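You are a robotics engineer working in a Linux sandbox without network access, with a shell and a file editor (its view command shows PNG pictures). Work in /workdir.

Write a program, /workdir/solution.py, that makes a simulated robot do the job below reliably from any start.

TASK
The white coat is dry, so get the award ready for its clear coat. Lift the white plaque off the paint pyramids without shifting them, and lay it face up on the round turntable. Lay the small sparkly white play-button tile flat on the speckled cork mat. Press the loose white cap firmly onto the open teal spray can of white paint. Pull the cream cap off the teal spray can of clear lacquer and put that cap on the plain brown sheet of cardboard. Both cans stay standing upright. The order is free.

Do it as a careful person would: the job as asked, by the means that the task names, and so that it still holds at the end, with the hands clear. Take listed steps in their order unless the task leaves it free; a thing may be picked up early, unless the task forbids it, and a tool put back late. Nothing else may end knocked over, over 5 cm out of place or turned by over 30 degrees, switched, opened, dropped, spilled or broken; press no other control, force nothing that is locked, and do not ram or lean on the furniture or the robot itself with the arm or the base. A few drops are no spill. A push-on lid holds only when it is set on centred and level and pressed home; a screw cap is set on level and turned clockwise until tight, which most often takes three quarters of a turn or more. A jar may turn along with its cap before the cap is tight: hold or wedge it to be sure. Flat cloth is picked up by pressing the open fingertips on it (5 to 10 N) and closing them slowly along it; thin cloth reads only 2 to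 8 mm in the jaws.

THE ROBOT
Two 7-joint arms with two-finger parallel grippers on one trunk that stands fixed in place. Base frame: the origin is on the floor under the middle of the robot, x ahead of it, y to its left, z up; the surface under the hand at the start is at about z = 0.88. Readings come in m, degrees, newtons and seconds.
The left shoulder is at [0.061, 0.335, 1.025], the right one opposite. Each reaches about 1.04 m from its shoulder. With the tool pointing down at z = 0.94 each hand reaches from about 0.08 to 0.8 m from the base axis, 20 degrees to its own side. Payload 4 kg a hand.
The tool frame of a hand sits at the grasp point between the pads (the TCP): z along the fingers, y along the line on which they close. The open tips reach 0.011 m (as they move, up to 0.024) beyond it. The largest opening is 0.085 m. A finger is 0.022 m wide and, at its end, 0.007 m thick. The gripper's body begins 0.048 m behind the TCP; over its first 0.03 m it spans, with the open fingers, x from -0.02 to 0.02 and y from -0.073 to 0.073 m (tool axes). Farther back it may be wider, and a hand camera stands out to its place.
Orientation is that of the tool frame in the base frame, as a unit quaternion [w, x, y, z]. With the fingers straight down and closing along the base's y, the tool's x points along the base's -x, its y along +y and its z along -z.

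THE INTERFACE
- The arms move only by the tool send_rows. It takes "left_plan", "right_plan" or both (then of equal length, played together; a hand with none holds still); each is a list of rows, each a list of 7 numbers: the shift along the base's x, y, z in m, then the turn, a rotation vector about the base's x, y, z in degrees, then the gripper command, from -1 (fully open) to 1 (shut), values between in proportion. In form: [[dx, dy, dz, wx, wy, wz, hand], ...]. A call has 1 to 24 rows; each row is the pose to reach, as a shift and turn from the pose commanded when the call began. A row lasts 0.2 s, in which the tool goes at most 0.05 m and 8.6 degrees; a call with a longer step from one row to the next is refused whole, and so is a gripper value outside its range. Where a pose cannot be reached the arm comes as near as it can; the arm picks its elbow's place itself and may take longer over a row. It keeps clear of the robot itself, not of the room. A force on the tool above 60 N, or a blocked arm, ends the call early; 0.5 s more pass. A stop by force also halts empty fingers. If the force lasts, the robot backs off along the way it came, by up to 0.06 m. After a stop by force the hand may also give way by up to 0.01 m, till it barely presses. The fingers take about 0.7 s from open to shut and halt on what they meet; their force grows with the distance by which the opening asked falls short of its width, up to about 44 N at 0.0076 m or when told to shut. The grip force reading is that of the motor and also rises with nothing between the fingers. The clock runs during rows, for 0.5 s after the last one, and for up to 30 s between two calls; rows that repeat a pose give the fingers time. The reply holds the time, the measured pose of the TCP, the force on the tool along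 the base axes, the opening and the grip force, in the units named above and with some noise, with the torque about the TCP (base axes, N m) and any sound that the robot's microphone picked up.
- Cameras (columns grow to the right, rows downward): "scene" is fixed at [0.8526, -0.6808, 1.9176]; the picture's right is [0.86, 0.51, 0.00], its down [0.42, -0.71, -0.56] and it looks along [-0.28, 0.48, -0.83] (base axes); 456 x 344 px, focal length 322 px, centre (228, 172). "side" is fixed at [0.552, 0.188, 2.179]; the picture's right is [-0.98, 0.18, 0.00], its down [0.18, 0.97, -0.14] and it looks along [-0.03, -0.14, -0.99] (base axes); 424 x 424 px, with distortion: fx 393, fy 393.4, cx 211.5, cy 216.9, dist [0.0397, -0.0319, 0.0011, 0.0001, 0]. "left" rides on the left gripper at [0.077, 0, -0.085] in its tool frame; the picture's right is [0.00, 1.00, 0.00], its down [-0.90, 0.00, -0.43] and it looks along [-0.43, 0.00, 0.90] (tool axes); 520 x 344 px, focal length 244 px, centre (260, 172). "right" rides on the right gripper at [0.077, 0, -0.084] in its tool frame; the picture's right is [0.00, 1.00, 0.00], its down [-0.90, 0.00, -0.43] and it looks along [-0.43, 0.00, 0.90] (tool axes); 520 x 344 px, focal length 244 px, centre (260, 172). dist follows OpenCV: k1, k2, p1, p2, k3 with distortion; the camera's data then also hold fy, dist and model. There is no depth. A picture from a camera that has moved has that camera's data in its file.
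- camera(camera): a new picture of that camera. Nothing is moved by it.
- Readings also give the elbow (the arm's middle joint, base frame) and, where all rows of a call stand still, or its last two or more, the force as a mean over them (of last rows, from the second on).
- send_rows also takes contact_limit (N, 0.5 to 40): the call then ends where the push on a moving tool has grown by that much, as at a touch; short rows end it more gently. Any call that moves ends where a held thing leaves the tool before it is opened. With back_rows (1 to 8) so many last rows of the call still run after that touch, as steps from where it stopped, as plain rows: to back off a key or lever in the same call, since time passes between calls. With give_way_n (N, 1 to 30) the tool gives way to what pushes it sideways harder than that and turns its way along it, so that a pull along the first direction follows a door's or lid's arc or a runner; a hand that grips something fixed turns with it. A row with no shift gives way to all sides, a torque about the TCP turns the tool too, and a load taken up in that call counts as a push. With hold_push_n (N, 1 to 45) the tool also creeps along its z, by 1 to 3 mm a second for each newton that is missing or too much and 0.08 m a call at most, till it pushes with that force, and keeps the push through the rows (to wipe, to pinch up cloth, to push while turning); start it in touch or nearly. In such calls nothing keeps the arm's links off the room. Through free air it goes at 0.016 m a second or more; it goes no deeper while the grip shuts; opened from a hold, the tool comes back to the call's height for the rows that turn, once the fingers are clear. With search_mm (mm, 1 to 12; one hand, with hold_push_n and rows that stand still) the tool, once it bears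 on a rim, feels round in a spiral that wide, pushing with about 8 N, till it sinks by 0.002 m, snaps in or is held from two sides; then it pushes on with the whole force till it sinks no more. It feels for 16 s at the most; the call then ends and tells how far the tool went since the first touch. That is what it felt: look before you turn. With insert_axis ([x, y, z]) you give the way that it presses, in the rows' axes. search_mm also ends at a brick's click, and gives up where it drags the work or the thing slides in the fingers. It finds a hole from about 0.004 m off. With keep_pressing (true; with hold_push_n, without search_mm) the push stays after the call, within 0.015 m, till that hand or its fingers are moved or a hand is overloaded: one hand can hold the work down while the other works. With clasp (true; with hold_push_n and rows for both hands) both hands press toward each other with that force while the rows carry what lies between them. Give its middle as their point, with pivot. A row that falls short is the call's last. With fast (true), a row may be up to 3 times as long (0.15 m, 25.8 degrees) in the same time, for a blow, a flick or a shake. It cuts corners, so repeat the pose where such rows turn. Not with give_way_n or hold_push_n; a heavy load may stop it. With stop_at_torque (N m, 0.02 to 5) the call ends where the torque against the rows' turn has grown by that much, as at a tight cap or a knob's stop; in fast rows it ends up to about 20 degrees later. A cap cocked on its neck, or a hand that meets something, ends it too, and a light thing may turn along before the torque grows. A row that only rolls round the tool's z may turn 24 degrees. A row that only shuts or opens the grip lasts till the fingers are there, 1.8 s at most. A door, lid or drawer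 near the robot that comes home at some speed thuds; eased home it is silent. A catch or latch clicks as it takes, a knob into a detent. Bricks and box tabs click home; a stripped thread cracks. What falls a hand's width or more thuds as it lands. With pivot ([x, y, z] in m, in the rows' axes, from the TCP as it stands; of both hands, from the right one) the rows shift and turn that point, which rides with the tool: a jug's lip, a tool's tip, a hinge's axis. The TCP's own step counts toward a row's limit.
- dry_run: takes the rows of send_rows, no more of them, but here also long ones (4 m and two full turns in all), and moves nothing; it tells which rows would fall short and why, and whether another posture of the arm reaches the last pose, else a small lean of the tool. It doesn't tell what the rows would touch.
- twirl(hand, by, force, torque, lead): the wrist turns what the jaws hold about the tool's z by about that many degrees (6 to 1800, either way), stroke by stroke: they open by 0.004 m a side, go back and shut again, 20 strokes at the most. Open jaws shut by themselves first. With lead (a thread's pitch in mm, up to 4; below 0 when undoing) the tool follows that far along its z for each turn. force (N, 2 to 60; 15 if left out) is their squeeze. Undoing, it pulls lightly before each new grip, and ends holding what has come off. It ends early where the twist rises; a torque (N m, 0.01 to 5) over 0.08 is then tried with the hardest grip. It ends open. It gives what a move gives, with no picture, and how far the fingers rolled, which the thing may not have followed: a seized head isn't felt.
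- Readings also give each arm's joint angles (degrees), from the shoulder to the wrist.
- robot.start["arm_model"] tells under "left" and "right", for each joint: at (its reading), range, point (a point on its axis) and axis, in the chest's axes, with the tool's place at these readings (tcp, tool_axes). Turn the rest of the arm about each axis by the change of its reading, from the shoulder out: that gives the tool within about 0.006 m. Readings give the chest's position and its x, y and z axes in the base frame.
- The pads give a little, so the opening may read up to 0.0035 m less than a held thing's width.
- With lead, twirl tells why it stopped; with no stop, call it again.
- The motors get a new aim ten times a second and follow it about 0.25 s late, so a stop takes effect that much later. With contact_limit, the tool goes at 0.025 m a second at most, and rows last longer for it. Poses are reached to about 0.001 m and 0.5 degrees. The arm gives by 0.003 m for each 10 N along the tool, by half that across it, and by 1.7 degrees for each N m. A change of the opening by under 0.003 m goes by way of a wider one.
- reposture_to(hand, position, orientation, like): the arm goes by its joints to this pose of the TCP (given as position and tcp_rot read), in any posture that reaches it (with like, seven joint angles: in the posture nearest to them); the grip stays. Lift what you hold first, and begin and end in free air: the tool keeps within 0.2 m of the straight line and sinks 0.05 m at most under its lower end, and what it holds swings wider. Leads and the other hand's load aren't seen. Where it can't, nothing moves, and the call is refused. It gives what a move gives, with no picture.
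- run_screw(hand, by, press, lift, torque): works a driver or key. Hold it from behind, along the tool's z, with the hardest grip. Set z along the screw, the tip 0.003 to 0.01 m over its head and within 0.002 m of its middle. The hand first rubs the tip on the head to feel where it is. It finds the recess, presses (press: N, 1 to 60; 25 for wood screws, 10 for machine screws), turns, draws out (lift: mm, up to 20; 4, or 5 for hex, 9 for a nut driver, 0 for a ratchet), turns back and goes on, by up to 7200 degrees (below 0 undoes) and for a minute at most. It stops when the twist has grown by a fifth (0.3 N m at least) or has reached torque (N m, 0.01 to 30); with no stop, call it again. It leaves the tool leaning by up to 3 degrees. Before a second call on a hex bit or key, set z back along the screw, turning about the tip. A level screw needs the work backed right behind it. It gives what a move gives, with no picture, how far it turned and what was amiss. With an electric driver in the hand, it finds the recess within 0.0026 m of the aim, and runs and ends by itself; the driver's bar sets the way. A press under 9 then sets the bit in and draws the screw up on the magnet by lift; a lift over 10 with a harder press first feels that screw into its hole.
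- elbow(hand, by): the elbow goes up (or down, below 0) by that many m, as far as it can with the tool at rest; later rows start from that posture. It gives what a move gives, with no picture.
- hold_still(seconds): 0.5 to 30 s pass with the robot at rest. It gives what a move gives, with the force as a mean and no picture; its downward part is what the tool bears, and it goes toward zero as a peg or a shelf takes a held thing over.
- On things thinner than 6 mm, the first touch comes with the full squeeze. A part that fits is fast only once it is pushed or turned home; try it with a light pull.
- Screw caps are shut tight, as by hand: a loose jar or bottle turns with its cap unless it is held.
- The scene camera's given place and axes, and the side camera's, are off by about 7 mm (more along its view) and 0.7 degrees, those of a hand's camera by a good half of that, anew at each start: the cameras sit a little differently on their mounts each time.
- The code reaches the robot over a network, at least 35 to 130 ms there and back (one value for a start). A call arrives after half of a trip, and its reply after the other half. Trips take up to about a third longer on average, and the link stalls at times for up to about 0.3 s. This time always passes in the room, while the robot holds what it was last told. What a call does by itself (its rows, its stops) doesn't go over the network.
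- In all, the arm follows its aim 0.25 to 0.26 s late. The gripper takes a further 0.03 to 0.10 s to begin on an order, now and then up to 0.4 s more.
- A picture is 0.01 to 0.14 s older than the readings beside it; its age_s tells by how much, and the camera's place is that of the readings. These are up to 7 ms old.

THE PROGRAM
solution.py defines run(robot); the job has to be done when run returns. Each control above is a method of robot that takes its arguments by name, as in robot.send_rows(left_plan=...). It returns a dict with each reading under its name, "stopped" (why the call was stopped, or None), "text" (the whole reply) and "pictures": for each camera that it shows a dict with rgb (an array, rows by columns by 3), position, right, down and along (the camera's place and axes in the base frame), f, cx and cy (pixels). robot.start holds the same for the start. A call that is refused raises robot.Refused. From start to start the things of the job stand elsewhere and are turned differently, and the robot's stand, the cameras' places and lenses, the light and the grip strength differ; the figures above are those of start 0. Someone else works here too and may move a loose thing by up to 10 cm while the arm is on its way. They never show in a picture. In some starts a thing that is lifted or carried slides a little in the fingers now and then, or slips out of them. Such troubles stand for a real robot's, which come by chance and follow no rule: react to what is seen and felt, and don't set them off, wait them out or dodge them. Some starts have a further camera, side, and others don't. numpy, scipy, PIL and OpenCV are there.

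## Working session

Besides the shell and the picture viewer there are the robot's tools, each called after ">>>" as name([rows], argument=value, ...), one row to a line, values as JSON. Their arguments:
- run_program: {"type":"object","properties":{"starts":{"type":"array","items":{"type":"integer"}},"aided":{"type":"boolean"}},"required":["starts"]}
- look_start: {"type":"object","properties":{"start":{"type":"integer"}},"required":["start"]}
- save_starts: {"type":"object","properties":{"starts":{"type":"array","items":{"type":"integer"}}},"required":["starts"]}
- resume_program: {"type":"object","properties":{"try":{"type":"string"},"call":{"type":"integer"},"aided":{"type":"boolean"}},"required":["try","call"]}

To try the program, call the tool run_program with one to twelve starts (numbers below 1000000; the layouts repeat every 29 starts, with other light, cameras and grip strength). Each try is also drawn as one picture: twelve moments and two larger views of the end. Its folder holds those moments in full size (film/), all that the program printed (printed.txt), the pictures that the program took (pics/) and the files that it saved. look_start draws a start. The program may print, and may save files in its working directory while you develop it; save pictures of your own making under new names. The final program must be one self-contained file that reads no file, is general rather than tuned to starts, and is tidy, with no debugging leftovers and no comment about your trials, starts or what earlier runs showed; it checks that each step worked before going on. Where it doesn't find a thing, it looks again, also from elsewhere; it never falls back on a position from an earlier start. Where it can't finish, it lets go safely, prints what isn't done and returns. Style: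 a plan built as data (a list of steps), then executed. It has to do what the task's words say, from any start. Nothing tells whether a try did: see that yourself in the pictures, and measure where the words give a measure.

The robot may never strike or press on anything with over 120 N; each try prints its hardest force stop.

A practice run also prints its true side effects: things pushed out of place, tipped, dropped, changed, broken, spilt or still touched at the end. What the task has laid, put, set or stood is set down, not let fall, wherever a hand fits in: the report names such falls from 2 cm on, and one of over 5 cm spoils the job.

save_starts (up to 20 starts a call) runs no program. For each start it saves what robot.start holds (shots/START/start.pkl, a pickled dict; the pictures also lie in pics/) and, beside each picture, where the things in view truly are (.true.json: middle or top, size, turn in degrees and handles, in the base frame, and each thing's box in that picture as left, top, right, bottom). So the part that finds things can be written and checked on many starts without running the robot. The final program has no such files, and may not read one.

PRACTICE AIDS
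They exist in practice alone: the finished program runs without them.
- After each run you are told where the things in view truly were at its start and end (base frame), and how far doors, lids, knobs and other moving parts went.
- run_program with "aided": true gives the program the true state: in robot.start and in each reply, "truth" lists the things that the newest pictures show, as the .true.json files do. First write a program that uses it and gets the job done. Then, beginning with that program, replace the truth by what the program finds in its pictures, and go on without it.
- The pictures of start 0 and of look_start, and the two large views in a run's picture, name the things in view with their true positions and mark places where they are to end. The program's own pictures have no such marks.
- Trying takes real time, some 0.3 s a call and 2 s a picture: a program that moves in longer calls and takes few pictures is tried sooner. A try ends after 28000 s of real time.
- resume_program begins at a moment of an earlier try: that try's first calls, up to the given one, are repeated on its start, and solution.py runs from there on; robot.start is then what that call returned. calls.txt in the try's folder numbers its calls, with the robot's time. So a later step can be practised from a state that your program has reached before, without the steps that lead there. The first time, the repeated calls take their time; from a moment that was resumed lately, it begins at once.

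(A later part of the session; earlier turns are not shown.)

```bash
cd /workdir/dev; cat p4_job.py | head -420
```

```text
# ------------------------------------------------------------- finding a way

class Mover:
    """Takes the hands about without touching anything."""
    CRUISE = TABLE + 0.255

    def __init__(self, arms, things):
        self.arms, self.things = arms, things
        self.fixtures = []

    def obstacles(self):
        return [thing for thing in self.things.values() if thing.found] + self.fixtures

    def clearance(self, arm, pose, apart_from=(), opening=OPEN):
        """The least gap between the arm at a pose, with its load, and all else."""
        balls = arm.balls(pose, opening)
        if arm.load:
            rim = arm.load.carried_to(pose.at, pose.rot).rim_points()
            balls = np.vstack([balls, np.pad(rim, ((0, 0), (0, 1)))])
            apart_from = (*apart_from, arm.load.thing)
        gaps = [np.min(thing.distance(balls[:, :3]) - balls[:, 3]) for thing in self.obstacles()
                if thing not in apart_from and thing.top > TABLE + 0.012]
        others = arm.partner.balls_now()
        apart = np.linalg.norm(balls[:, None, :3] - others[None, :, :3], axis=2)
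        return float(min([*gaps, np.min(apart - balls[:, None, 3] - others[None, :, 3]) + 0.01]))

    def strain(self, arm, poses, apart_from=(), opening=OPEN):
        """A cost for working at these poses: low in easy reach and with room around."""
        slack = min(arm.slack(pose) for pose in poses)
        if slack < 0:
            return np.inf
        gap = min(self.clearance(arm, pose, apart_from, opening) for pose in poses)
        if gap < 0.004:
            return np.inf
        askew = max(abs(pose.heading - arm.outward(pose.at)) for pose in poses)
        return 25 * max(0.04 - slack, 0) + 60 * max(0.035 - gap, 0) + (askew / 110) ** 2

    def routes(self, arm, goal):
        """Ways to a pose, best first: low ones with a load, else over all that stands."""
        start = arm.pose
        if length((goal.at - start.at)[:2]) < 0.04 and abs(goal.heading - start.heading) < 15:
            yield [goal]
        across = np.cross(UP, level(bearing(goal.at - start.at)))
        low, high = sorted((start.at[2], goal.at[2]))
        heights = [max(high, self.CRUISE) + more for more in (0, 0.04, 0.08)]
        if arm.load:
            lower = {round(z + more, 2) for z, more in product((low, high), (0.005, 0.025, 0.055))}
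            heights = sorted(z for z in lower if z < heights[0]) + heights
        outs = [start, start.backed(0.1)]
        if start.tilt < -10 and not arm.load:
            outs.insert(0, replace(start.raised(0.05), tilt=0.0))
        for z, bend, out in product(heights, (0, 0.06, -0.06, 0.12, -0.12, 0.18, -0.18), outs):
            middle = out.toward(goal, 0.5).shifted(bend * across).at_height(z)
            for stretch in (0.1, 0.18) if z < high else (0.0,):
                leave, arrive = (self.leg(end, middle, stretch) for end in (out, goal))
                yield [out, *map(arm.drawn_in, [*leave, middle, *arrive[::-1]]), goal]

    @staticmethod
    def leg(end, middle, stretch):
        """From a route's end to the height of its middle: up at once, or down after a stretch."""
        if end.at[2] <= middle.at[2]:
            return [end.at_height(middle.at[2])]
        share = min(stretch / max(length((middle.at - end.at)[:2]), 1e-6), 1.0)
        return [end.toward(middle, share).at_height(z) for z in (end.at[2], middle.at[2])]

    def route(self, arm, goal, then=()):
        """A clear way to a pose from which the arm can go on through `then`, or None."""
        opening, slack = arm.opening, min(arm.slack(arm.pose), 0.0) - 0.006
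        ends = [(pose.at, self.clearance(arm, pose, opening=opening)) for pose in (arm.pose, goal)]

        def clear(pose):
            needed = min([0.03] + [gap - 0.003 + 0.1 * length(pose.at - at) for at, gap in ends])
            return arm.slack(pose) > slack and self.clearance(arm, pose, opening=opening) > needed

        asked = 0
        for way in self.routes(arm, goal):
            if all(map(clear, way)) and all(map(clear, steps_along([arm.pose, *way], 0.025, 10))):
                if arm.can_follow([*way, *then]):
                    return way
                asked += 1
                if asked == 3:
                    break
        return None

    def travel(self, arm, options, may_unwind=True):
        """Go to the first pose of the cheapest option (cost, poses, tag) that has a way."""
        options = sorted((option for option in options if np.isfinite(option[0])),
                         key=lambda option: option[0])
        for _, poses, tag in options[:4] + options[4:60:4]:
            way = self.route(arm, poses[0], poses[1:])
            if way:
                arm.go(*way, step=0.03 if arm.load else 0.048, angle=6.0 if arm.load else 8.0)
                return tag
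        if options and may_unwind and not arm.load:
            self.unwind(arm)
            return self.travel(arm, options, may_unwind=False)
        raise Trouble(f"the {arm.name} hand finds no way to where it is needed")

    @staticmethod
    def rest(arm):
        return Pose(np.array([0.3, 0.6 * arm.side, TABLE + 0.33]), 45.0 * arm.side, 15.0)

    def unwind(self, arm):
        """Raise an empty hand above everything, and give its arm an easy posture."""
        with suppress(Trouble):
            high = arm.drawn_in(replace(arm.pose.at_height(TABLE + 0.35), tilt=25.0))
            arm.go(arm.pose.raised(0.04), high, step=0.02)
        if arm.position[2] > TABLE + 0.3:
            arm.reposture(self.rest(arm))

    def park(self, arm, may_unwind=True):
        """Take the hand up to its own side, clear of the work."""
        if length(arm.pose.at - self.rest(arm).at) > 0.01:
            self.travel(arm, [(0, [self.rest(arm)], None)], may_unwind)
        if arm.wound_up and not arm.load:
            with suppress(Trouble):
                arm.reposture(self.rest(arm))

    def make_room(self, arm):
        """Park the other hand.  If this one bars its way, this one goes first."""
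        try:
            self.park(arm.partner, may_unwind=False)
        except Trouble:
            if not arm.load:
                self.park(arm)
            self.park(arm.partner)

    def overlook(self, arm, point, distance, tilt=25.0, aside=0.0):
        """Go to where the hand camera has a good view of a point."""
        options = []
        for off, lean in product((0, 25, -25, 50, -50), (0, 15, -15, 30)):
            pose = Pose(point, arm.outward(point) + aside + off, tilt + lean).backed(distance)
            pose = pose.shifted(-0.06 * pose.rot[:, 0]) if arm.load else pose
            options.append((self.strain(arm, [pose]) + abs(off) / 30 + abs(lean) / 20, [pose], None))
        self.travel(arm, options)


# ----------------------------------------------------------- handling things

@dataclass
class Grasp:
    """A way to take a thing: `place` gives the tool pose for the thing as it lies."""
    place: callable
    width: float
    cost: float
    opening: float = OPEN


class Handler:
    """Finds things, takes them, carries them and sets them down."""
    HOVER, SIDEWAYS = 0.10, 55.0
    SURVEYS = (((0.42, 0.25, 0.32, -95, 8), (0.42, 0.2, 0.37, -10, 22),
                (0.52, 0.24, 0.37, -5, 42), (0.47, 0.46, 0.37, 30, 25)),
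               ((0.36, 0.42, 0.36, -30, 20), (0.5, 0.22, 0.35, -35, 35),
                (0.55, 0.4, 0.36, 10, 35), (0.36, 0.55, 0.36, 55, 20)))

    def __init__(self, robot):
        self.link = Link(robot)
        self.arms = {name: Arm(self.link, name) for name in ("left", "right")}
        for arm, partner in zip(self.arms.values(), reversed(self.arms.values())):
            arm.partner = partner
        self.things = the_things()
        self.eyes = Eyes(self.link, self.arms, self.things)
        self.mover = Mover(self.arms, self.things)
        self.pyramids = None

    # Looking.

    def tour(self, stations, arms):
        """Views of the whole table from stations (x, y, height, heading, tilt) of the left hand."""
        views = []
        for (x, y, z, heading, tilt), arm in product(stations, arms):
            pose = Pose(np.array([x, y * arm.side, TABLE + z]), float(heading * arm.side), float(tilt))
            if arm.load:
                continue
            if arm.pose.at[2] > TABLE + 0.28:
                arm.go(pose)
            else:
                self.mover.travel(arm, [(0, [pose], None)])
            views.append(self.eyes.view(arm))
        return views

    def survey(self):
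        wanted = [thing for thing in self.things.values() if thing.name != "cream cap"]
        views = [self.eyes.view(arm, self.link.robot.start["pictures"][arm.name]) for arm in self.arms.values()]
        for stations in self.SURVEYS:
            views += self.tour(stations, self.arms.values())
            self.eyes.survey(views, wanted)
            if all(thing.found for thing in wanted):
                break
        self.mover.fixtures = red_bag(views)
        self.note_pyramids()

    def note_pyramids(self):
        plaque = self.things["plaque"]
        if self.pyramids is None and plaque.found:
            self.pyramids = Thing("pyramids", (0.08, 0.065), 0.02, PYRAMID_HEIGHT,
                                  foot=plaque.foot - UP * PYRAMID_HEIGHT, rot=plaque.rot)
            self.mover.fixtures.append(self.pyramids)

    def look(self, arm, thing):
        """Look at a thing from where the hand is; gives how far it lies from where it was."""
        before = thing.point(*thing.half)
        if self.eyes.look(arm, thing):
            return length(thing.point(*thing.half) - before)
        thing.found = False
        self.find(arm, thing)
        return np.inf

    def find(self, arm, thing):
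        """Search for a thing whose place isn't known: near where it was, then everywhere."""
        if thing.found:
            return
        spot, views = thing.middle * (1, 1, 0) + UP * TABLE, []
        for tilt, aside in ((15, -40), (40, 0), (15, 40)):
            with suppress(Trouble):
                self.mover.overlook(arm, spot, 0.3, tilt, aside)
                views.append(self.eyes.view(arm))
        if views and self.eyes.search(thing, Chart.around(spot, 0.25, views)):
            return
        for stations in self.SURVEYS:
            views += self.tour(stations, self.arms.values())
            if self.eyes.search(thing, Chart(views, *WORK_AREA)):
                return
        raise Trouble(f"the {thing.name} is not to be found")

    # Taking.

    def choose(self, arm, thing, grasps, apart_from, failed):
        """Go to where the best of the grasps begins, shunning poses that have failed."""
        options = []
        for grasp in grasps:
            pose = grasp.place()
            poses = [pose.backed(self.HOVER), pose]
            if pose.tilt > self.SIDEWAYS:
                poses.insert(0, arm.drawn_in(replace(poses[0].at_height(Mover.CRUISE), tilt=50.0)))
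            cost = grasp.cost + self.mover.strain(arm, poses, (thing, *apart_from), grasp.opening)
            cost += sum(2 for other in failed
                        if length(other.at - pose.at) < 0.01 and abs(other.heading - pose.heading) < 20)
            options.append((cost, poses, grasp))
        grasp = self.mover.travel(arm, options)
        arm.asked_opening = grasp.opening
        return grasp

    def close_in(self, arm, thing, grasp):
        """Bring the hand before a thing, looking at each stage; gives whether it stayed put."""
        for distance in (self.HOVER, 0.06) if grasp.place().tilt > self.SIDEWAYS else (0.06,):
            if self.look(arm, thing) > 0.02:
                return False
            arm.go(grasp.place().backed(distance))
        return self.look(arm, thing) < 0.008

    def approach(self, arm, thing, grasps, apart_from=(), failed=()):
        """Bring the hand before a thing for one of `grasps()`, and give that one."""
        self.find(arm, thing)
        failed = list(failed)
        for _ in range(5):
            if arm.wound_up:
                self.mover.park(arm)
            grasp = self.choose(arm, thing, grasps(), apart_from, failed)
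            failed.append(grasp.place())
            if self.close_in(arm, thing, grasp):
                return grasp
        raise Trouble(f"the {thing.name} is never quite where it was seen")

    def take(self, arm, thing, grasps, apart_from=()):
        failed = []
        for _ in range(3):
            grasp = self.approach(arm, thing, grasps, apart_from, failed)
            pose = grasp.place()
            arm.go(pose.backed(0.045))
            touched, _ = arm.feel(pose, 5.0, step=0.005)
            if not touched or length(arm.position - pose.at) < 0.005:
                arm.trim(arm.pose.raised(0.0005) if touched else pose)
                arm.set_opening(min(grasp.width + 0.004, arm.opening))
                arm.set_opening(0.0)
                if abs(arm.opening - grasp.width) < 0.005:
                    arm.hold(thing)
                    return
                arm.set_opening(grasp.opening)
            failed.append(pose)
            arm.go(pose.backed(0.05), step=0.02)
            self.withdraw(arm, self.HOVER - 0.05)
        raise Trouble(f"the {arm.name} hand gets no hold of the {thing.name}")

    def lift(self, arm, by):
        arm.go(arm.pose.raised(by), step=0.008)
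        self.eyes.look_in_hand(arm)

    # Setting down.

    def carry(self, arm, spots, above, headings, leans=(0.0,), apart_from=()):
        """Carry the load to `above` over one of the spots (cost, point); gives point and lean."""
        options = []
        for (cost, point), heading, lean in product(spots, headings, leans):
            pose = arm.load.resting_on(point, heading, lean)
            poses = [pose.raised(above), pose, pose.backed(0.07)]
            regrasp = [replace(pose, tilt=10 + lean / 2)] if lean else []
            if -46 < pose.tilt < (72 if pose.at[2] < TABLE + 0.06 else 100):
                cost += self.mover.strain(arm, poses[:2] + regrasp, apart_from) + abs(lean) / 30
                cost += 0 if arm.slack(poses[2]) > 0 else np.inf
                options.append((cost + abs(heading - arm.pose.heading) / 70, poses, (point, lean)))
        chosen = self.mover.travel(arm, options)
        self.eyes.look_in_hand(arm)
        return chosen

    def set_down(self, arm, point, lean=0.0):
        """Lower the load till it rests at about that point, and let go."""
        pose = arm.load.resting_on(point, arm.pose.heading, lean)
        arm.go(pose.at_height(max(arm.pose.at[2], pose.at[2] + 0.008)), step=0.02, angle=4.0)
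        arm.go(pose.at_height(min(arm.pose.at[2], pose.at[2] + 0.012)), step=0.02)
        touched, _ = arm.feel(pose.raised(-0.015), 5.0, step=0.002)
        thing = arm.load.thing
        if not touched:
            raise Trouble(f"the {thing.name} finds nothing to rest on")
        self.let_go(arm)
        thing.rot = turn(UP * thing.yaw) if lean == 0 else thing.rot
        thing.foot = thing.foot + UP * (point[2] - thing.bottom)

    def let_go(self, arm):
        """Open the fingers, and draw the hand back from what it held."""
        width, arm.load = arm.load.width, None
        arm.set_opening(min(width + 0.022, OPEN))
        arm.go(arm.pose.backed(0.04), step=0.015)
        arm.asked_opening = OPEN
        self.withdraw(arm, self.HOVER - 0.04)

    @staticmethod
    def withdraw(arm, by):
        """Draw an empty hand back, or up if its fingers point toward the robot."""
        pose = arm.pose.backed(by) if arm.pose.tilt > -10 else replace(arm.pose.raised(by), tilt=-10.0)
        arm.go(arm.drawn_in(pose), step=0.03)

    def is_free(self, thing, point):
        """Whether the bare table has room for a thing there."""
        room = length(thing.half) + thing.radius + 0.015
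        return point[0] > self.eyes.table_edge + room + 0.03 and all(
            other is thing or other.distance(point + UP * 0.001) > room for other in self.mover.obstacles())

    def put_aside(self, arm, leans=(0.0,)):
        """Set the load down on a free spot of the table, as nearly upright as it can be."""
        thing = arm.load.thing
        below = thing.middle * (1, 1, 0) + UP * TABLE
        points = [below + radius * level(angle) for radius in (0.0, 0.07, 0.14, 0.21)
                  for angle in range(0, 360, 45 if radius else 360)]
        spots = [(5 * length(point - below), point) for point in points if self.is_free(thing, point)]
        point, lean = self.carry(arm, spots, 0.03, arm.headings(below, 120, 30), leans)
        self.set_down(arm, point, lean)
        self.look(arm, thing)

    def empty_hand(self, arm):
        """Free a hand without letting anything fall."""
        if arm.lost_load():
            thing, arm.load = arm.load.thing, None
            thing.found, thing.fallen = False, True
            with suppress(Trouble):
                self.withdraw(arm, 0.06)
            arm.set_opening(OPEN)
        elif arm.load and arm.load.thing.bottom < TABLE + 0.003:
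            self.let_go(arm)
        elif arm.load:
            try:
                self.put_aside(arm)
            except Trouble:
                if arm.load and not arm.lost_load():
                    arm.feel(arm.pose.raised(TABLE - arm.load.thing.bottom - 0.01), 5.0)
                    arm.load.thing.found, arm.load.thing.fallen = False, True
                    self.let_go(arm)
                self.empty_hand(arm)


# ------------------------------------------------------------------- the job

@dataclass(frozen=True)
class Step:
    """One part of the job: `do` carries it out, and `holds` tells whether it is done."""
    text: str
    do: callable
    holds: callable
    hand: str
    thing: str
    target: str


class Job(Handler):
    TRIES = 6
    HOLDING_REACH, OVER_NOZZLE = 1.005, 0.06

    # Grasps.

    @staticmethod
    def plaque_grasps(arm, plaque):
        """One finger goes into the window, the other outside the bar beside it."""
        width = plaque.half[1] - WINDOW_HALF[1]
        bars = [(0.0, plaque.half[0] - width / 2, 0.0, 90)]
        bars += [(1.5, WINDOW_MIDDLE, side * (plaque.half[1] - width / 2), 0) for side in (-1, 1)]

        def place(x, y, facing, tilt):
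            depth = tip_reach(width) * np.cos(np.radians(tilt)) + 0.011 * np.sin(np.radians(tilt))
            at = plaque.point(x, y, depth + 0.002)
            pose = Pose(at, arm.nearest_heading(plaque.yaw + facing, at), tilt)
            return pose.shifted(-0.012 * np.sin(np.radians(tilt)) * level(pose.heading))

        return [Grasp(partial(place, x, y, facing + flip, tilt), width, cost + tilt / 30, width + 0.024)
                for (cost, x, y, facing), flip, tilt in product(bars, (0, 180), (0, 8, 16, 24))]

    def tile_grasps(self, arm, tile):
        """Across the tile, with the fingertips just off whatever it lies on."""
        width = 2 * tile.half[1]

        def place(x, flip, tilt):
            depth = tip_reach(width) * np.cos(np.radians(tilt)) + 0.011 * np.sin(np.radians(tilt))
            at = tile.point(x, 0, depth + 0.0008)
            return Pose(at, arm.nearest_heading(tile.yaw + flip, at), tilt)

        def blocked(x):
            tips = np.array([tile.point(x + along, side * 0.045, 0.002)
                             for along, side in product((-0.011, 0.011), (-1, 1))])
```

```bash
cd /workdir/dev; tail -n +421 p4_job.py
```

```text
            return any(other.distance(tips).min() < 0.001 for other in self.eyes.others(tile))

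        return [Grasp(partial(place, x, flip, tilt), width, 40 * abs(x) + tilt / 8 + 3 * blocked(x))
                for x, flip, tilt in product((0, -0.025, 0.025), (0, 180), (0, 10))]

    @staticmethod
    def round_grasps(arm, thing, height, tilts):
        """Across a standing cap or can, from any side; `tilts` holds pairs of cost and tilt."""
        def place(heading, tilt):
            return Pose(thing.middle + UP * (height - thing.height / 2), heading, tilt)

        return [Grasp(partial(place, heading, tilt), 2 * thing.radius, cost)
                for (cost, tilt), heading in product(tilts, arm.headings(thing.foot))]

    def can_grasps(self, arm, can):
        return self.round_grasps(arm, can, 0.088, [(0.0, 78.0), (0.3, 72.0), (0.3, 84.0)])

    def righting_grasps(self, arm, cap):
        """Grasps of a cap that leans or lies, from which the hand can turn it further up."""
        def cost(tilt, by):
            return max(abs(tilt - 10), abs(tilt + by - 10)) / 50 + (0 if -44 < tilt + by < 70 else 4)

        def place(flip, tilt, along):
            at = cap.middle + along * cap.rot[:, 2]
            return Pose(at, arm.nearest_heading(bearing(cap.rot[:, 2]) + flip, at), tilt)

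        tilts = (-40.0, -28.0, -14.0, 0.0, 14.0, 28.0, 40.0, 50.0, 60.0)
        if cap.lean > 170:
            return self.round_grasps(arm, cap, 0.028, [(min(cost(t, 90), cost(t, -90)), t) for t in tilts])
        return [Grasp(partial(place, flip, tilt, along), 2 * cap.radius,
                      cost(tilt, way * min(cap.lean, 90)) + 40 * abs(along))
                for (flip, way), tilt, along in product(((0, 1), (180, -1)), tilts, (0, 0.015, -0.015))]

    # Parts of steps.

    def stand_up(self, arm, cap):
        """Turn a fallen cap, a quarter turn at a time, till it stands."""
        for _ in range(4):
            if cap.lean < 10:
                return
            self.take(arm, cap, lambda: self.righting_grasps(arm, cap))
            self.lift(arm, 0.03)
            self.put_aside(arm, (0.0, 90.0, -90.0))
        raise Trouble(f"the {cap.name} cannot be stood up")

    def is_open_on_top(self, arm, cap):
        """Feel for the lid of a standing cap with the shut fingers."""
        tilts = [(tilt / 20, tilt) for tilt in (0.0, 12.0, 24.0)]
        grasp = self.approach(arm, cap, lambda: self.round_grasps(arm, cap, cap.height + 0.014, tilts))
        arm.set_opening(0.0)
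        arm.go(grasp.place().raised(0.022), step=0.02)
        touched, _ = arm.feel(grasp.place(), 3.0, step=0.002)
        arm.go(grasp.place().raised(0.06), step=0.02)
        arm.set_opening(OPEN)
        return not touched

    def lay(self, arm, target, spread, above, headings):
        """Set the load down within `spread` of the target's middle, and see that it lies there."""
        thing = arm.load.thing
        for _ in range(4):
            offsets = product({-spread, 0, spread}, repeat=2)
            spots = [(20 * np.hypot(x, y), target.point(x, y, target.height)) for x, y in offsets]
            point, _ = self.carry(arm, spots, above, headings, apart_from=(target, self.pyramids))
            before = target.foot
            self.look(arm, target)
            if length(target.foot - before) < 0.015 and length((thing.middle - point)[:2]) < 0.03:
                self.set_down(arm, point + target.foot - before)
                thing.fallen = False
                self.look(arm, thing)
                return
        raise Trouble(f"the {thing.name} cannot be brought to the {target.name}")

    def shift_can(self, arm, can, spots):
        """Carry a can, just clear of the table and turned as it was, to one of `spots()`."""
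        def grasps():
            point = min(spots(), key=lambda spot: spot[0], default=(0, can.foot))[1]
            for grasp in self.can_grasps(arm, can):
                there = grasp.place().shifted(point - can.foot)
                poses = [there, there.backed(self.HOVER)]
                yield replace(grasp, cost=grasp.cost + self.mover.strain(arm, poses, (can,)))

        self.take(arm, can, grasps)
        if can.home is None:
            can.home = can.foot
        choice = spots()
        self.lift(arm, 0.008)
        self.set_down(arm, *self.carry(arm, choice, 0.008, [arm.pose.heading]))
        self.look(arm, can)

    def is_fast(self, arm):
        """Whether the can comes along when its cap is lifted a little."""
        pose = arm.pose
        arm.go(pose.raised(0.005), step=0.002)
        fast = arm.push() < -2.0
        arm.go(pose.raised(0.001), step=0.002)
        return fast

    def capping_grasps(self, arm, cap, can):
        """Grasps of a cap with which the arm also reaches over the can."""
        grip = 0.036
        over = [Pose(can.point(z=CAN_RIM + self.OVER_NOZZLE + grip), arm.outward(can.foot), float(tilt))
                for tilt in range(8, 57, 8)]
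        tilts = [(pose.tilt / 40 + 25 * max(0.06 - arm.slack(pose), 0), pose.tilt)
                 for pose in over if arm.slack(pose) > 0]
        return self.round_grasps(arm, cap, grip, tilts)

    def turn_lid_up(self, arm, cap):
        """See to it that a cap which fell stands with its opening down."""
        for _ in range(3):
            self.stand_up(arm, cap)
            if not self.is_open_on_top(arm, cap):
                cap.fallen = False
                return
            cap.place_like(cap.moved(np.array([0, 0, 0, 0, 180, 0])))
        raise Trouble(f"the {cap.name} stays upside down")

    def bring_beside(self, arm, can):
        """Hold the cap just short of the can's top, where the camera shows them both."""
        for _ in range(4):
            options = []
            for heading in arm.headings(can.foot, 90):
                seat = arm.load.resting_on(can.point(z=CAN_RIM), heading)
                over = seat.raised(self.OVER_NOZZLE)
                poses = [over.shifted(-(0.05 + 0.0014 * max(seat.tilt, 0)) * level(heading)), over, seat]
                cost = self.mover.strain(arm, poses, (can,)) + abs(heading - arm.pose.heading) / 70
                options.append((cost, poses, None))
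            self.mover.travel(arm, options)
            self.eyes.look_in_hand(arm)
            if self.look(arm, can) < 0.02:
                return
        raise Trouble(f"the cap cannot be brought to the {can.name}")

    def press_home(self, arm, can):
        """Lower the held cap onto the can and press it; gives whether it holds."""
        def seat():
            return arm.load.resting_on(can.point(z=CAN_RIM), arm.pose.heading)

        arm.go(seat().raised(self.OVER_NOZZLE), step=0.015)
        for height in (0.03, 0.02):
            self.eyes.look_in_hand(arm)
            touched, _ = arm.feel(seat().raised(height), 4.0)
            if touched:
                return False
        arm.trim(seat().raised(0.02))
        _, sounds = arm.feel(seat().raised(-0.022), 22.0, step=0.002)
        return "snap" in sounds or self.is_fast(arm)

    def leave_cap_on(self, arm, cap, can):
        self.let_go(arm)
        cap.found, cap.fallen = False, False
        can.set_capped(True)
        self.look(arm, can)

    # The steps.

    def press_cap_on(self, arm, cap, can):
        self.find(arm, can)
        if not arm.load:
            self.find(arm, cap)
            on_can = can.distance(cap.middle) < 0
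            if (cap.fallen or cap.lean > 10) and not on_can:
                self.turn_lid_up(arm, cap)
            self.take(arm, cap, lambda: self.capping_grasps(arm, cap, can), (can,) if on_can else ())
            if on_can and self.is_fast(arm):
                self.leave_cap_on(arm, cap, can)
                return
            self.lift(arm, self.OVER_NOZZLE if on_can else 0.03)
        self.bring_beside(arm, can)
        if not self.press_home(arm, can):
            self.lift(arm, self.OVER_NOZZLE)
            self.put_aside(arm)
            raise Trouble(f"the {cap.name} does not snap on")
        self.leave_cap_on(arm, cap, can)

    def lay_tile(self, arm, tile, mat):
        self.find(arm, mat)
        if not arm.load:
            self.take(arm, tile, lambda: self.tile_grasps(arm, tile))
            self.lift(arm, 0.014)
        self.lay(arm, mat, 0.03, 0.012, [arm.pose.heading, *arm.headings(mat.foot, 90, 30)])

    def lay_plaque(self, arm, plaque, turntable):
        self.find(arm, turntable)
        if not arm.load:
            self.find(arm, plaque)
            self.note_pyramids()
            self.take(arm, plaque, lambda: self.plaque_grasps(arm, plaque), (turntable, self.pyramids))
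            self.lift(arm, 0.022)
        self.lay(arm, turntable, 0.0, 0.03, [arm.pose.heading + off for off in range(-90, 91, 15)])

    def pull_cap_off(self, arm, cap, can):
        holder = arm.partner

        def within_reach():
            points = [holder.shoulder * (1, 1, 0) + UP * TABLE + reach * level(holder.outward(can.foot) + off)
                      for reach, off in product(self.HOLDING_REACH - np.array([0.02, 0.06]), range(-12, 13, 2))]
            return [(10 * length(point - can.foot), point) for point in points if self.is_free(can, point)]

        self.find(arm, can)
        if length((can.foot - holder.shoulder)[:2]) > self.HOLDING_REACH:
            self.shift_can(arm, can, within_reach)
        self.mover.park(arm)
        self.take(holder, can, lambda: self.can_grasps(holder, can))
        tilts = [(abs(tilt - 30) / 30, float(tilt)) for tilt in (14, 22, 30, 38, 46)]
        self.take(arm, can, lambda: self.round_grasps(arm, can, CAN_RIM + 0.033, tilts))
        cap.foot, cap.rot, cap.found = can.point(z=CAN_RIM), np.eye(3), True
        can.set_capped(False)
        arm.hold(cap)
        arm.go(arm.pose.raised(0.024), step=0.003)
        arm.go(arm.drawn_in(arm.pose.raised(0.045)), step=0.012)
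        self.eyes.look_in_hand(arm)
        self.let_go(holder)

    def lay_cap(self, arm, cap, sheet):
        self.find(arm, sheet)
        if not arm.load:
            self.find(arm, cap)
            can = self.things[CAN_OF[cap.name]]
            if can.distance(cap.middle) < 0:
                cap.found = False
                can.set_capped(True)
                raise Trouble(f"the {cap.name} is still on its can")
            self.stand_up(arm, cap)
            tilts = [(abs(tilt - 16) / 30, float(tilt)) for tilt in range(0, 65, 8)]
            self.take(arm, cap, lambda: self.round_grasps(arm, cap, 0.033, tilts))
            self.lift(arm, 0.03)
        self.lay(arm, sheet, 0.03, 0.03, arm.headings(sheet.foot))

    def put_back(self, arm, can, _):
        self.shift_can(arm, can, lambda: [(0, can.home)])

    # What is to hold after them.

    def is_capped(self, _, can):
        return can.capped

    def is_uncapped(self, _, can):
        return can.found and not can.capped

    def lies_on(self, thing, target):
        held = any(arm.holds(thing) for arm in self.arms.values())
        return (thing.found and target.found and not (thing.fallen or held) and thing.lean < 5
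                and abs(thing.bottom - target.top) < 0.004
                and target.beside(thing.middle) < -min(thing.size, 0.09))

    def is_home(self, can, _):
        return can.found and (can.home is None or length(can.foot - can.home) < 0.02)

    # Working through the plan.

    def is_done(self, step):
        return step.holds(self, self.things[step.thing], self.things[step.target])

    @staticmethod
    def attempt(action, *arguments):
        """Do something that may go wrong; gives how many tries that has used up."""
        try:
            action(*arguments)
        except Trouble as trouble:
            print(f"Trouble: {trouble}.")
            return trouble.weight
        return 1.0

    def carry_out(self, step, afresh):
        arm, thing = self.arms[step.hand], self.things[step.thing]
        self.empty_hand(arm.partner)
        held_well = arm.holds(thing) and not (arm.load.loose or arm.lost_load())
        if afresh or not held_well or isinstance(thing, Can):
            self.empty_hand(arm)
        self.mover.make_room(arm)
        step.do(self, arm, thing, self.things[step.target])

    def review(self, arm, thing):
        """Look once more at a thing that a step has left."""
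        if thing.found:
            self.mover.make_room(arm)
            self.mover.overlook(arm, thing.middle, 0.22)
            self.look(arm, thing)

    def work(self, plan, tries):
        """Do the first step that is open and ready, till there is none."""
        while True:
            open_steps = [step for step in plan if not self.is_done(step)]
            ready = [step for k, step in enumerate(open_steps) if tries[step] < self.TRIES
                     and not any(earlier.thing == step.thing for earlier in open_steps[:k])]
            if not ready:
                break
            tries[ready[0]] += self.attempt(self.carry_out, ready[0], tries[ready[0]] >= 2)
        for arm in self.arms.values():
            self.attempt(self.empty_hand, arm)

    def execute(self, plan):
        tries = Counter()
        self.attempt(self.survey)
        self.work(plan, tries)
        for name, hand in {name: step.hand for step in plan for name in (step.thing, step.target)}.items():
            self.attempt(self.review, self.arms[hand], self.things[name])
        self.work(plan, tries)
        for arm in self.arms.values():
            self.attempt(self.mover.park, arm)
        for step in plan:
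            print("Done:" if self.is_done(step) else "NOT DONE:", step.text)


PLAN = [
    Step("press the white cap onto the can of white paint",
         Job.press_cap_on, Job.is_capped, "left", "white cap", "white can"),
    Step("lay the tile on the cork mat",
         Job.lay_tile, Job.lies_on, "left", "tile", "mat"),
    Step("lay the plaque on the turntable",
         Job.lay_plaque, Job.lies_on, "right", "plaque", "turntable"),
    Step("pull the cream cap off the can of lacquer",
         Job.pull_cap_off, Job.is_uncapped, "right", "cream cap", "lacquer can"),
    Step("put the cream cap on the cardboard",
         Job.lay_cap, Job.lies_on, "right", "cream cap", "cardboard"),
    Step("leave the can of lacquer standing in its place",
         Job.put_back, Job.is_home, "right", "lacquer can", "lacquer can"),
]


def run(robot):
    Job(robot).execute(PLAN)
```

```bash
cd /workdir/dev; cat p9_log.py; cat t14.py; cat x2.py; cat build.sh brief.sh
```

```text
# ---- development logging
import pickle, sys, traceback, time
_LOG=[]; _TXT=open('trace.txt','w'); _TRUE={}
_NAMES={'painted plaque':'plaque','turntable plate':'turntable','opal play button':'tile','cork mat':'mat','white paint spray can':'white can','lacquer spray can':'lacquer can','cardboard scrap':'cardboard'}
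_call=Link.call
def _who():
    who=[]; f=sys._getframe(2); tag=None
    while f and len(who)<6:
        if f.f_code.co_name not in('send','run','_run','<genexpr>','<lambda>','<listcomp>','view','attempt','work','execute','carry_out','_w') and f.f_code.co_filename==_logged.__code__.co_filename:
            who.append(f.f_code.co_name)
            if tag is None and f.f_code.co_name in('look','find'): tag=f.f_locals['thing'].name
            if tag is None and f.f_code.co_name=='look_in_hand': tag=f.f_locals['arm'].load.thing.name
        f=f.f_back
    return '<'.join(who),tag
def _note(truth):
    mv=''
    for t in truth or []:
        k=_NAMES.get(t['name'])
        if t['name']=='spray can cap' and t['centre'][1]>-0.9: k='white cap' if t['centre'][1]>-0.09 else 'cream cap'
        if t['name']=='paint pyramid' or not k or 'centre' not in t: continue
        old=_TRUE.get(k); _TRUE[k]=t
        if old and length(np.subtract(old['centre'],t['centre']))>0.0025: mv+=f" [{k} {old['centre']}->{t['centre']} yaw {t.get('yaw')} tilt {t.get('tilt')}]"
    return mv
def _logged(self,control,**a):
    who,tag=_who()
    r=_call(self,control,**a); R=self.readings
    if control=='camera':
        p=dict(r['pictures'][a['camera']]); p['png']=cv2.imencode('.png',p.pop('rgb')[...,::-1])[1]
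        _LOG.append(dict(cam=a['camera'],pic=p,truth=r.get('truth'),read={k:v for k,v in R.items() if k not in('pictures','truth','text')},who=who,tag=tag,v2=True,
            belief={n:(t.foot,t.rot,t.found,t.fallen,getattr(t,'capped',None)) for n,t in _JOB[0].things.items()},cams={h:(c.mount.copy(),c.cast.copy()) for h,c in _JOB[0].eyes.cameras.items()}))
        print(f"#{len(_LOG)-1} camera {a['camera']} {who} {tag}{_note(r.get('truth'))}",file=_TXT)
    elif control=='dry_run':
        if 'short' in r['text']: print('   dry',who,r['text'][:200],file=_TXT)
    else:
        for h in ('left','right'):
            if f'{h}_plan' in a or a.get('hand')==h or control=='hold_still':
                n=len(a.get(f'{h}_plan',[])); ps=_JOB[0].arms[h].measured_pose(_JOB[0].arms[h].pose.heading)
                print(f"{R['time']:6.1f} {h[0].upper()} {who} n{n} p{R[h+'_position']} h{ps.heading:.0f} t{ps.tilt:.0f} F{R[h+'_force']} op{R[h+'_opening']} J{[int(j) for j in R[h+'_joint angles']]} {r.get('heard') or ''} {(r['stopped'] or '')[:100]}",file=_TXT)
    _TXT.flush()
    return r
Link.call=_logged
def _state(t):
    s=f"{t.name} mid {np.round(t.middle,4).tolist()} yaw {t.yaw:.0f} lean {t.lean:.1f}"
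    if t.name in _TRUE:
        e=(t.middle-_TRUE[t.name]['centre'])*1000; s+=f" err {e[0]:.1f},{e[1]:.1f},{e[2]:.1f} truetilt {_TRUE[t.name].get('tilt')}"
    return s
_adopt=Eyes.adopt
def _adopt_logged(thing,fits,needed):
    before=thing.middle; ok=_adopt(thing,fits,needed); who=sys._getframe(1).f_code.co_name
    sc=' '.join('%.2f'%s for s in (sorted([s for s,_ in fits],reverse=True)[:3] if who!='look_in_hand' else [s for s,_ in fits]))
    if ok or who!='look' or needed!=max(needed,0.4) or needed==Eyes.SURE: print(f"   = {who} {'OK' if ok else 'FAIL'} [{sc}] need {needed:.2f} moved {length(thing.middle-before)*1000:.1f} {_state(thing)}",file=_TXT)
    return ok
Eyes.adopt=staticmethod(_adopt_logged)
_print=print
def print(*a,**k):
    _print(*a,**k) if 'file' in k or not str(a[0]).startswith('Done') else None
    if 'file' not in k: _print('>>',*a,file=_TXT)
_JOB=[]; _init=Job.__init__
def _init2(self,robot): _JOB.append(self); _init(self,robot)
Job.__init__=_init2
_run=run
def run(robot):
    _note(robot.start.get('truth'))
    for c,p in robot.start['pictures'].items():
        p=dict(p); p['png']=cv2.imencode('.png',p.pop('rgb')[...,::-1])[1]
        _LOG.append(dict(cam=c,pic=p,truth=robot.start.get('truth'),read={k:v for k,v in robot.start.items() if k not in('pictures','truth','text')},who='start',tag=None))
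    try: _run(robot)
    except Exception:
        traceback.print_exc(file=_TXT); _print(traceback.format_exc()[-500:])
    finally:
        _print('cpu',time.process_time(),file=_TXT); _TXT.close(); pickle.dump(_LOG,open('log.pkl','wb'))
exec(open('harness.py').read())
import sys
for r in allruns(sys.argv[1]):
    L=pickle.load(open(f'/workdir/runs/{r}/log.pkl','rb')); out=[]
    for i,e in enumerate(L):
        if 'belief' not in e: continue
        TH=the_things()
        for n,(f,ro,found,fallen,capped) in e['belief'].items():
            t=TH[n]; t.foot,t.rot,t.found=f,ro,found
        arm=Arm(FakeLink(e['read']),e['cam']); w,ide=arm.wrist_and_elbow(arm.pose); el=arm.reading('elbow')
        P=np.array([end+s*(el-end) for end in(w,arm.shoulder) for s in np.linspace(0.1,1,10)])
        gap=min([t.distance(P).min() for t in TH.values() if t.found]+[P[:,2].min()-TABLE])-0.05
        out.append((gap,ide[2]-el[2],length((ide-el)[:2]),i,e['cam'][0],e['tag'],round(arm.pose.tilt)))
    g=min(out); s=max(out,key=lambda o:o[1])
    print(r,'min gap %.3f sag %.2f lat %.2f'%g[:3],g[3:],'| max sag gap %.3f sag %.2f lat %.2f'%s[:3],s[3:],'| n sag>0.05: %d/%d'%(sum(o[1]>0.05 for o in out),len(out)))

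def run(robot):
    link=Link(robot); L=Arm(link,'left'); R=Arm(link,'right'); L.partner=R; R.partner=L
    A=L if L.position[0]>R.position[0] else R
    def show(s):
        ide=A.wrist_and_elbow(A.pose)[1]; el=A.reading('elbow')
        print(s,f"t{link.readings['time']:.1f} err {length(A.position-A.pose.at)*1000:.1f} el {el} ideal {ide.round(3)} J{A.reading('joint angles').round().astype(int).tolist()}",link.readings['stopped'] or '')
    def up(by=None):
        sag=A.wrist_and_elbow(A.pose)[1][2]-A.reading('elbow')[2]
        try:
            r=link.call('elbow',hand=A.name,by=float(by or sag)); show(f'up {by or sag:.2f}'); print('    ',[l for l in r['text'].split('\n') if not l.startswith(('left','right','chest','time'))])
        except Trouble as t: print(t)
    show('start'); up(); up(0.1)
    top=A.pose; goal=replace(top.at_height(0.99),tilt=78.0)
    for k in (1,2,3):
        A.go(top.toward(goal,k/3)); show(f'down {k}')
    up()
    A.go(goal.backed(-0.04)); show('in'); up()
    A.go(goal,top); show('back'); up()
    A.go(Pose(np.array([0.3,0.6*A.side,TABLE+0.33]),45.0*A.side,15.0)); show('rest'); up(); up(0.05)
cd /workdir/dev; cat p0_head.py p1_arm.py p2_things.py p3_eyes.py p3b_eyes.py p4_job.py $@ > ../solution.py; python3 -m pyflakes ../solution.py 2>/dev/null | head; python3 -c "
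import ast;ast.parse(open('/workdir/solution.py').read())"; wc -l ../solution.py
# brief.sh RUN FROM TO : compact trace
sed -n "$2,$3p" /workdir/runs/$1/trace.txt | grep -v "^ *[0-9.]* . \(set_opening<let_go\|go<trim\|go<take\|go<close_in\|go<set_down\)" | sed -e 's/F\[[^]]*\] //' -e 's/ need [0-9.]*//' -e 's/^\(#[0-9]*\) camera \([lr]\)[a-z]* \([a-z_]*\)[a-z_<]* /\1 \2 \3 /' -e 's/\(<[a-z_]*<[a-z_]*<[a-z_]*\)<[a-z_<]*/\1/' | cut -c1-${4:-170}
```

```bash
cd /workdir; for d in runs/018_* runs/019_*; do echo == $d; cut -c1-200 $d/printed.txt | head -30; done | head -120
```

```text
== runs/018_start19
start t217.2 err 0.0 el [ 0.2604 -0.0224  1.2309] ideal [ 0.104 -0.329  1.444] J[59, 60, 125, 106, -59, 61, 13] 
up 0.21 t221.5 err 0.8 el [ 0.0999 -0.2344  1.4326] ideal [ 0.104 -0.329  1.444] J[74, 13, 81, 106, 34, 41, -68] 
     []
up 0.10 t222.7 err 0.8 el [ 0.097  -0.2603  1.4356] ideal [ 0.104 -0.329  1.444] J[68, 10, 72, 106, 41, 44, -75] 
     []
down 1 t223.7 err 3.2 el [ 0.1259 -0.1705  1.4084] ideal [ 0.136 -0.318  1.439] J[71, 23, 79, 119, 55, 26, -98] 
down 2 t224.9 err 2.9 el [ 0.1931 -0.0074  1.2626] ideal [ 0.205 -0.293  1.418] J[70, 55, 92, 129, 58, -3, -117] 
down 3 t226.0 err 2.1 el [0.2301 0.05   1.0722] ideal [ 0.298 -0.254  1.363] J[68, 83, 94, 134, 41, -17, -122] 
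up 0.29 t231.1 err 1.9 el [ 0.2479 -0.0664  1.2958] ideal [ 0.298 -0.254  1.363] J[56, 49, 56, 134, -65, -38, -6] 
     []
in t231.9 err 4.4 el [ 0.285  -0.0914  1.2885] ideal [ 0.317 -0.279  1.354] J[48, 51, 54, 131, -58, -38, -10] 
up 0.07 t234.1 err 4.6 el [ 0.3088 -0.2423  1.3533] ideal [ 0.317 -0.279  1.354] J[20, 39, 13, 130, -66, -66, 8] 
     []
back t236.5 err 2.9 el [ 0.1032 -0.3281  1.4433] ideal [ 0.104 -0.329  1.444] J[8, 6, 1, 104, -126, -53, 94] 
up 0.00 t237.4 err 2.2 el [ 0.1032 -0.3281  1.4433] ideal [ 0.104 -0.329  1.444] J[8, 6, 1, 104, -126, -53, 93] 
     []
rest t239.5 err 5.3 el [-0.0326 -0.4152  1.4271] ideal [ 0.041 -0.312  1.445] J[39, -18, 61, 84, -159, -90, 162] 
up 0.02 t241.0 err 5.4 el [-0.0054 -0.3659  1.4376] ideal [ 0.041 -0.312  1.445] J[21, -11, 56, 83, -169, -88, 172] 
     []
up 0.05 t241.9 err 5.2 el [-0.0054 -0.3659  1.4376] ideal [ 0.041 -0.312  1.445] J[21, -11, 56, 83, -169, -88, 172] 
     []
== runs/019_start86
start t194.6 err 0.0 el [0.3202 0.1041 1.2695] ideal [0.282 0.078 1.274] J[42, 55, -35, 26, 14, 55, 19] 
up 0.00 t195.5 err 1.0 el [0.3185 0.1026 1.268 ] ideal [0.282 0.078 1.274] J[42, 55, -35, 26, 14, 55, 19] 
     []
up 0.10 t196.8 err 1.1 el [0.3086 0.1001 1.2727] ideal [0.282 0.078 1.274] J[44, 54, -26, 26, 5, 55, 21] 
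     []
down 1 t198.7 err 3.9 el [0.3247 0.1471 1.2953] ideal [0.268 0.103 1.309] J[36, 51, -31, 54, -2, 24, 29] 
down 2 t199.9 err 4.8 el [0.3782 0.1743 1.2542] ideal [0.277 0.1   1.298] J[27, 57, -45, 68, 0, 1, 40] 
down 3 t201.0 err 4.4 el [0.432  0.1987 1.1663] ideal [0.3   0.081 1.261] J[21, 71, -59, 74, 12, -15, 46] 
up 0.09 t204.4 err 4.5 el [0.3328 0.1078 1.2545] ideal [0.3   0.081 1.261] J[40, 57, -13, 75, 45, -32, -23] 
     []
in t205.2 err 3.8 el [0.3434 0.0897 1.2262] ideal [0.305 0.061 1.231] J[41, 62, -15, 66, 48, -27, -26] 
up 0.00 t206.1 err 4.3 el [0.343  0.0894 1.225 ] ideal [0.305 0.061 1.231] J[41, 62, -15, 66, 48, -27, -26] 
     []
back t209.5 err 5.4 el [0.3544 0.1152 1.2352] ideal [0.282 0.078 1.274] J[38, 61, -71, 27, 52, 58, 9] 
up 0.04 t212.0 err 5.3 el [0.3544 0.1152 1.2352] ideal [0.282 0.078 1.274] J[38, 61, -70, 28, 53, 58, 9] 
     []
rest t218.2 err 4.3 el [0.037  0.3135 1.4442] ideal [0.041 0.312 1.445] J[-45, -4, 4, 83, -1, 86, 4] 
up 0.00 t219.1 err 4.5 el [0.037  0.3135 1.4442] ideal [0.041 0.312 1.445] J[-45, -4, 4, 83, -1, 86, 4] 
     []
up 0.05 t220.0 err 4.4 el [0.037  0.3135 1.4442] ideal [0.041 0.312 1.445] J[-45, -4, 4, 83, -1, 86, 4] 
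     []
```

```bash
cd /workdir/dev; grep -n "blocked" ../runs/01[267]*/trace.txt | cut -c1-260; export OMP_NUM_THREADS=1 OPENBLAS_NUM_THREADS=1; sh build.sh p9_log.py; python3 t14.py '01[67]*'
```

```text
../runs/017_start19/trace.txt:177: 228.2 R go<take<shift_can<pull_cap_off n1 p[0.5762, -0.5024, 0.9812] h-51 t77 F[0.0, 0.4, 0.2] op0.0853 J[58, 96, 105, 130, -123, 35, 35]  stopped in row 1 (right hand): the arm was blocked (forearm on something outside); the
../runs/017_start19/trace.txt:178:>> Trouble: the right hand was stopped: stopped in row 1 (right hand): the arm was blocked (forearm on something outside); the commanded pose is now the measured one.
../runs/017_start19/trace.txt:189: 240.4 R feel<take<shift_can<pull_cap_off n9 p[0.6086, -0.5407, 0.9707] h-50 t78 F[1.0, -1.1, 0.2] op0.0853 J[51, 96, 102, 126, -132, 35, 40]  stopped in row 9 (right hand): the arm was blocked (forearm on something outside); 
../runs/017_start86/trace.txt:167: 214.6 L go<close_in<approach<take<pull_cap_off n4 p[0.5636, -0.3991, 1.007] h-72 t79 F[-0.3, 0.2, -1.3] op0.0849 J[19, 79, -75, 69, -24, -14, 98]  stopped in row 4 (left hand): the arm was blocked (forearm on something outsid
../runs/017_start86/trace.txt:168:>> Trouble: the left hand was stopped: stopped in row 4 (left hand): the arm was blocked (forearm on something outside); the commanded pose is now the measured one.
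1828 ../solution.py
016_start66 min gap 0.042 sag 0.07 lat 0.15 (38, 'l', 'lacquer can', 77) | max sag gap 0.042 sag 0.07 lat 0.15 (38, 'l', 'lacquer can', 77) | n sag>0.05: 2/56
017_start1 min gap 0.097 sag 0.24 lat 0.27 (61, 'l', 'lacquer can', 78) | max sag gap 0.099 sag 0.25 lat 0.28 (60, 'l', 'lacquer can', 78) | n sag>0.05: 13/72
017_start13 min gap 0.082 sag 0.21 lat 0.24 (42, 'l', 'lacquer can', 78) | max sag gap 0.109 sag 0.28 lat 0.38 (22, 'l', 'white cap', 24) | n sag>0.05: 20/57
017_start18 min gap 0.082 sag 0.08 lat 0.20 (90, 'r', 'lacquer can', 78) | max sag gap 0.107 sag 0.28 lat 0.55 (49, 'l', 'tile', 40) | n sag>0.05: 15/96
017_start19 min gap 0.022 sag 0.40 lat 0.30 (49, 'r', 'lacquer can', 77) | max sag gap 0.022 sag 0.40 lat 0.30 (49, 'r', 'lacquer can', 77) | n sag>0.05: 8/80
017_start22 min gap 0.111 sag 0.08 lat 0.18 (61, 'l', 'lacquer can', 78) | max sag gap 0.115 sag 0.21 lat 0.46 (28, 'l', 'tile', 40) | n sag>0.05: 14/74
017_start24 min gap 0.070 sag 0.16 lat 0.19 (46, 'l', 'lacquer can', 78) | max sag gap 0.079 sag 0.18 lat 0.21 (45, 'l', 'lacquer can', 78) | n sag>0.05: 13/62
017_start67 min gap 0.066 sag 0.22 lat 0.29 (58, 'r', 'lacquer can', 78) | max sag gap 0.105 sag 0.24 lat 0.30 (56, 'r', 'lacquer can', 78) | n sag>0.05: 6/65
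017_start68 min gap 0.078 sag 0.08 lat 0.16 (40, 'l', 'lacquer can', 78) | max sag gap 0.080 sag 0.10 lat 0.23 (51, 'r', 'lacquer can', 78) | n sag>0.05: 10/57
017_start81 min gap 0.090 sag 0.07 lat 0.15 (40, 'l', 'lacquer can', 77) | max sag gap 0.111 sag 0.07 lat 0.17 (39, 'l', 'lacquer can', 77) | n sag>0.05: 2/57
017_start84 min gap 0.074 sag 0.21 lat 0.28 (35, 'r', 'lacquer can', 78) | max sag gap 0.094 sag 0.24 lat 0.30 (37, 'r', 'lacquer can', 78) | n sag>0.05: 7/57
017_start86 min gap 0.002 sag 0.06 lat 0.13 (40, 'l', 'lacquer can', 77) | max sag gap 0.011 sag 0.07 lat 0.15 (39, 'l', 'lacquer can', 77) | n sag>0.05: 7/61
```

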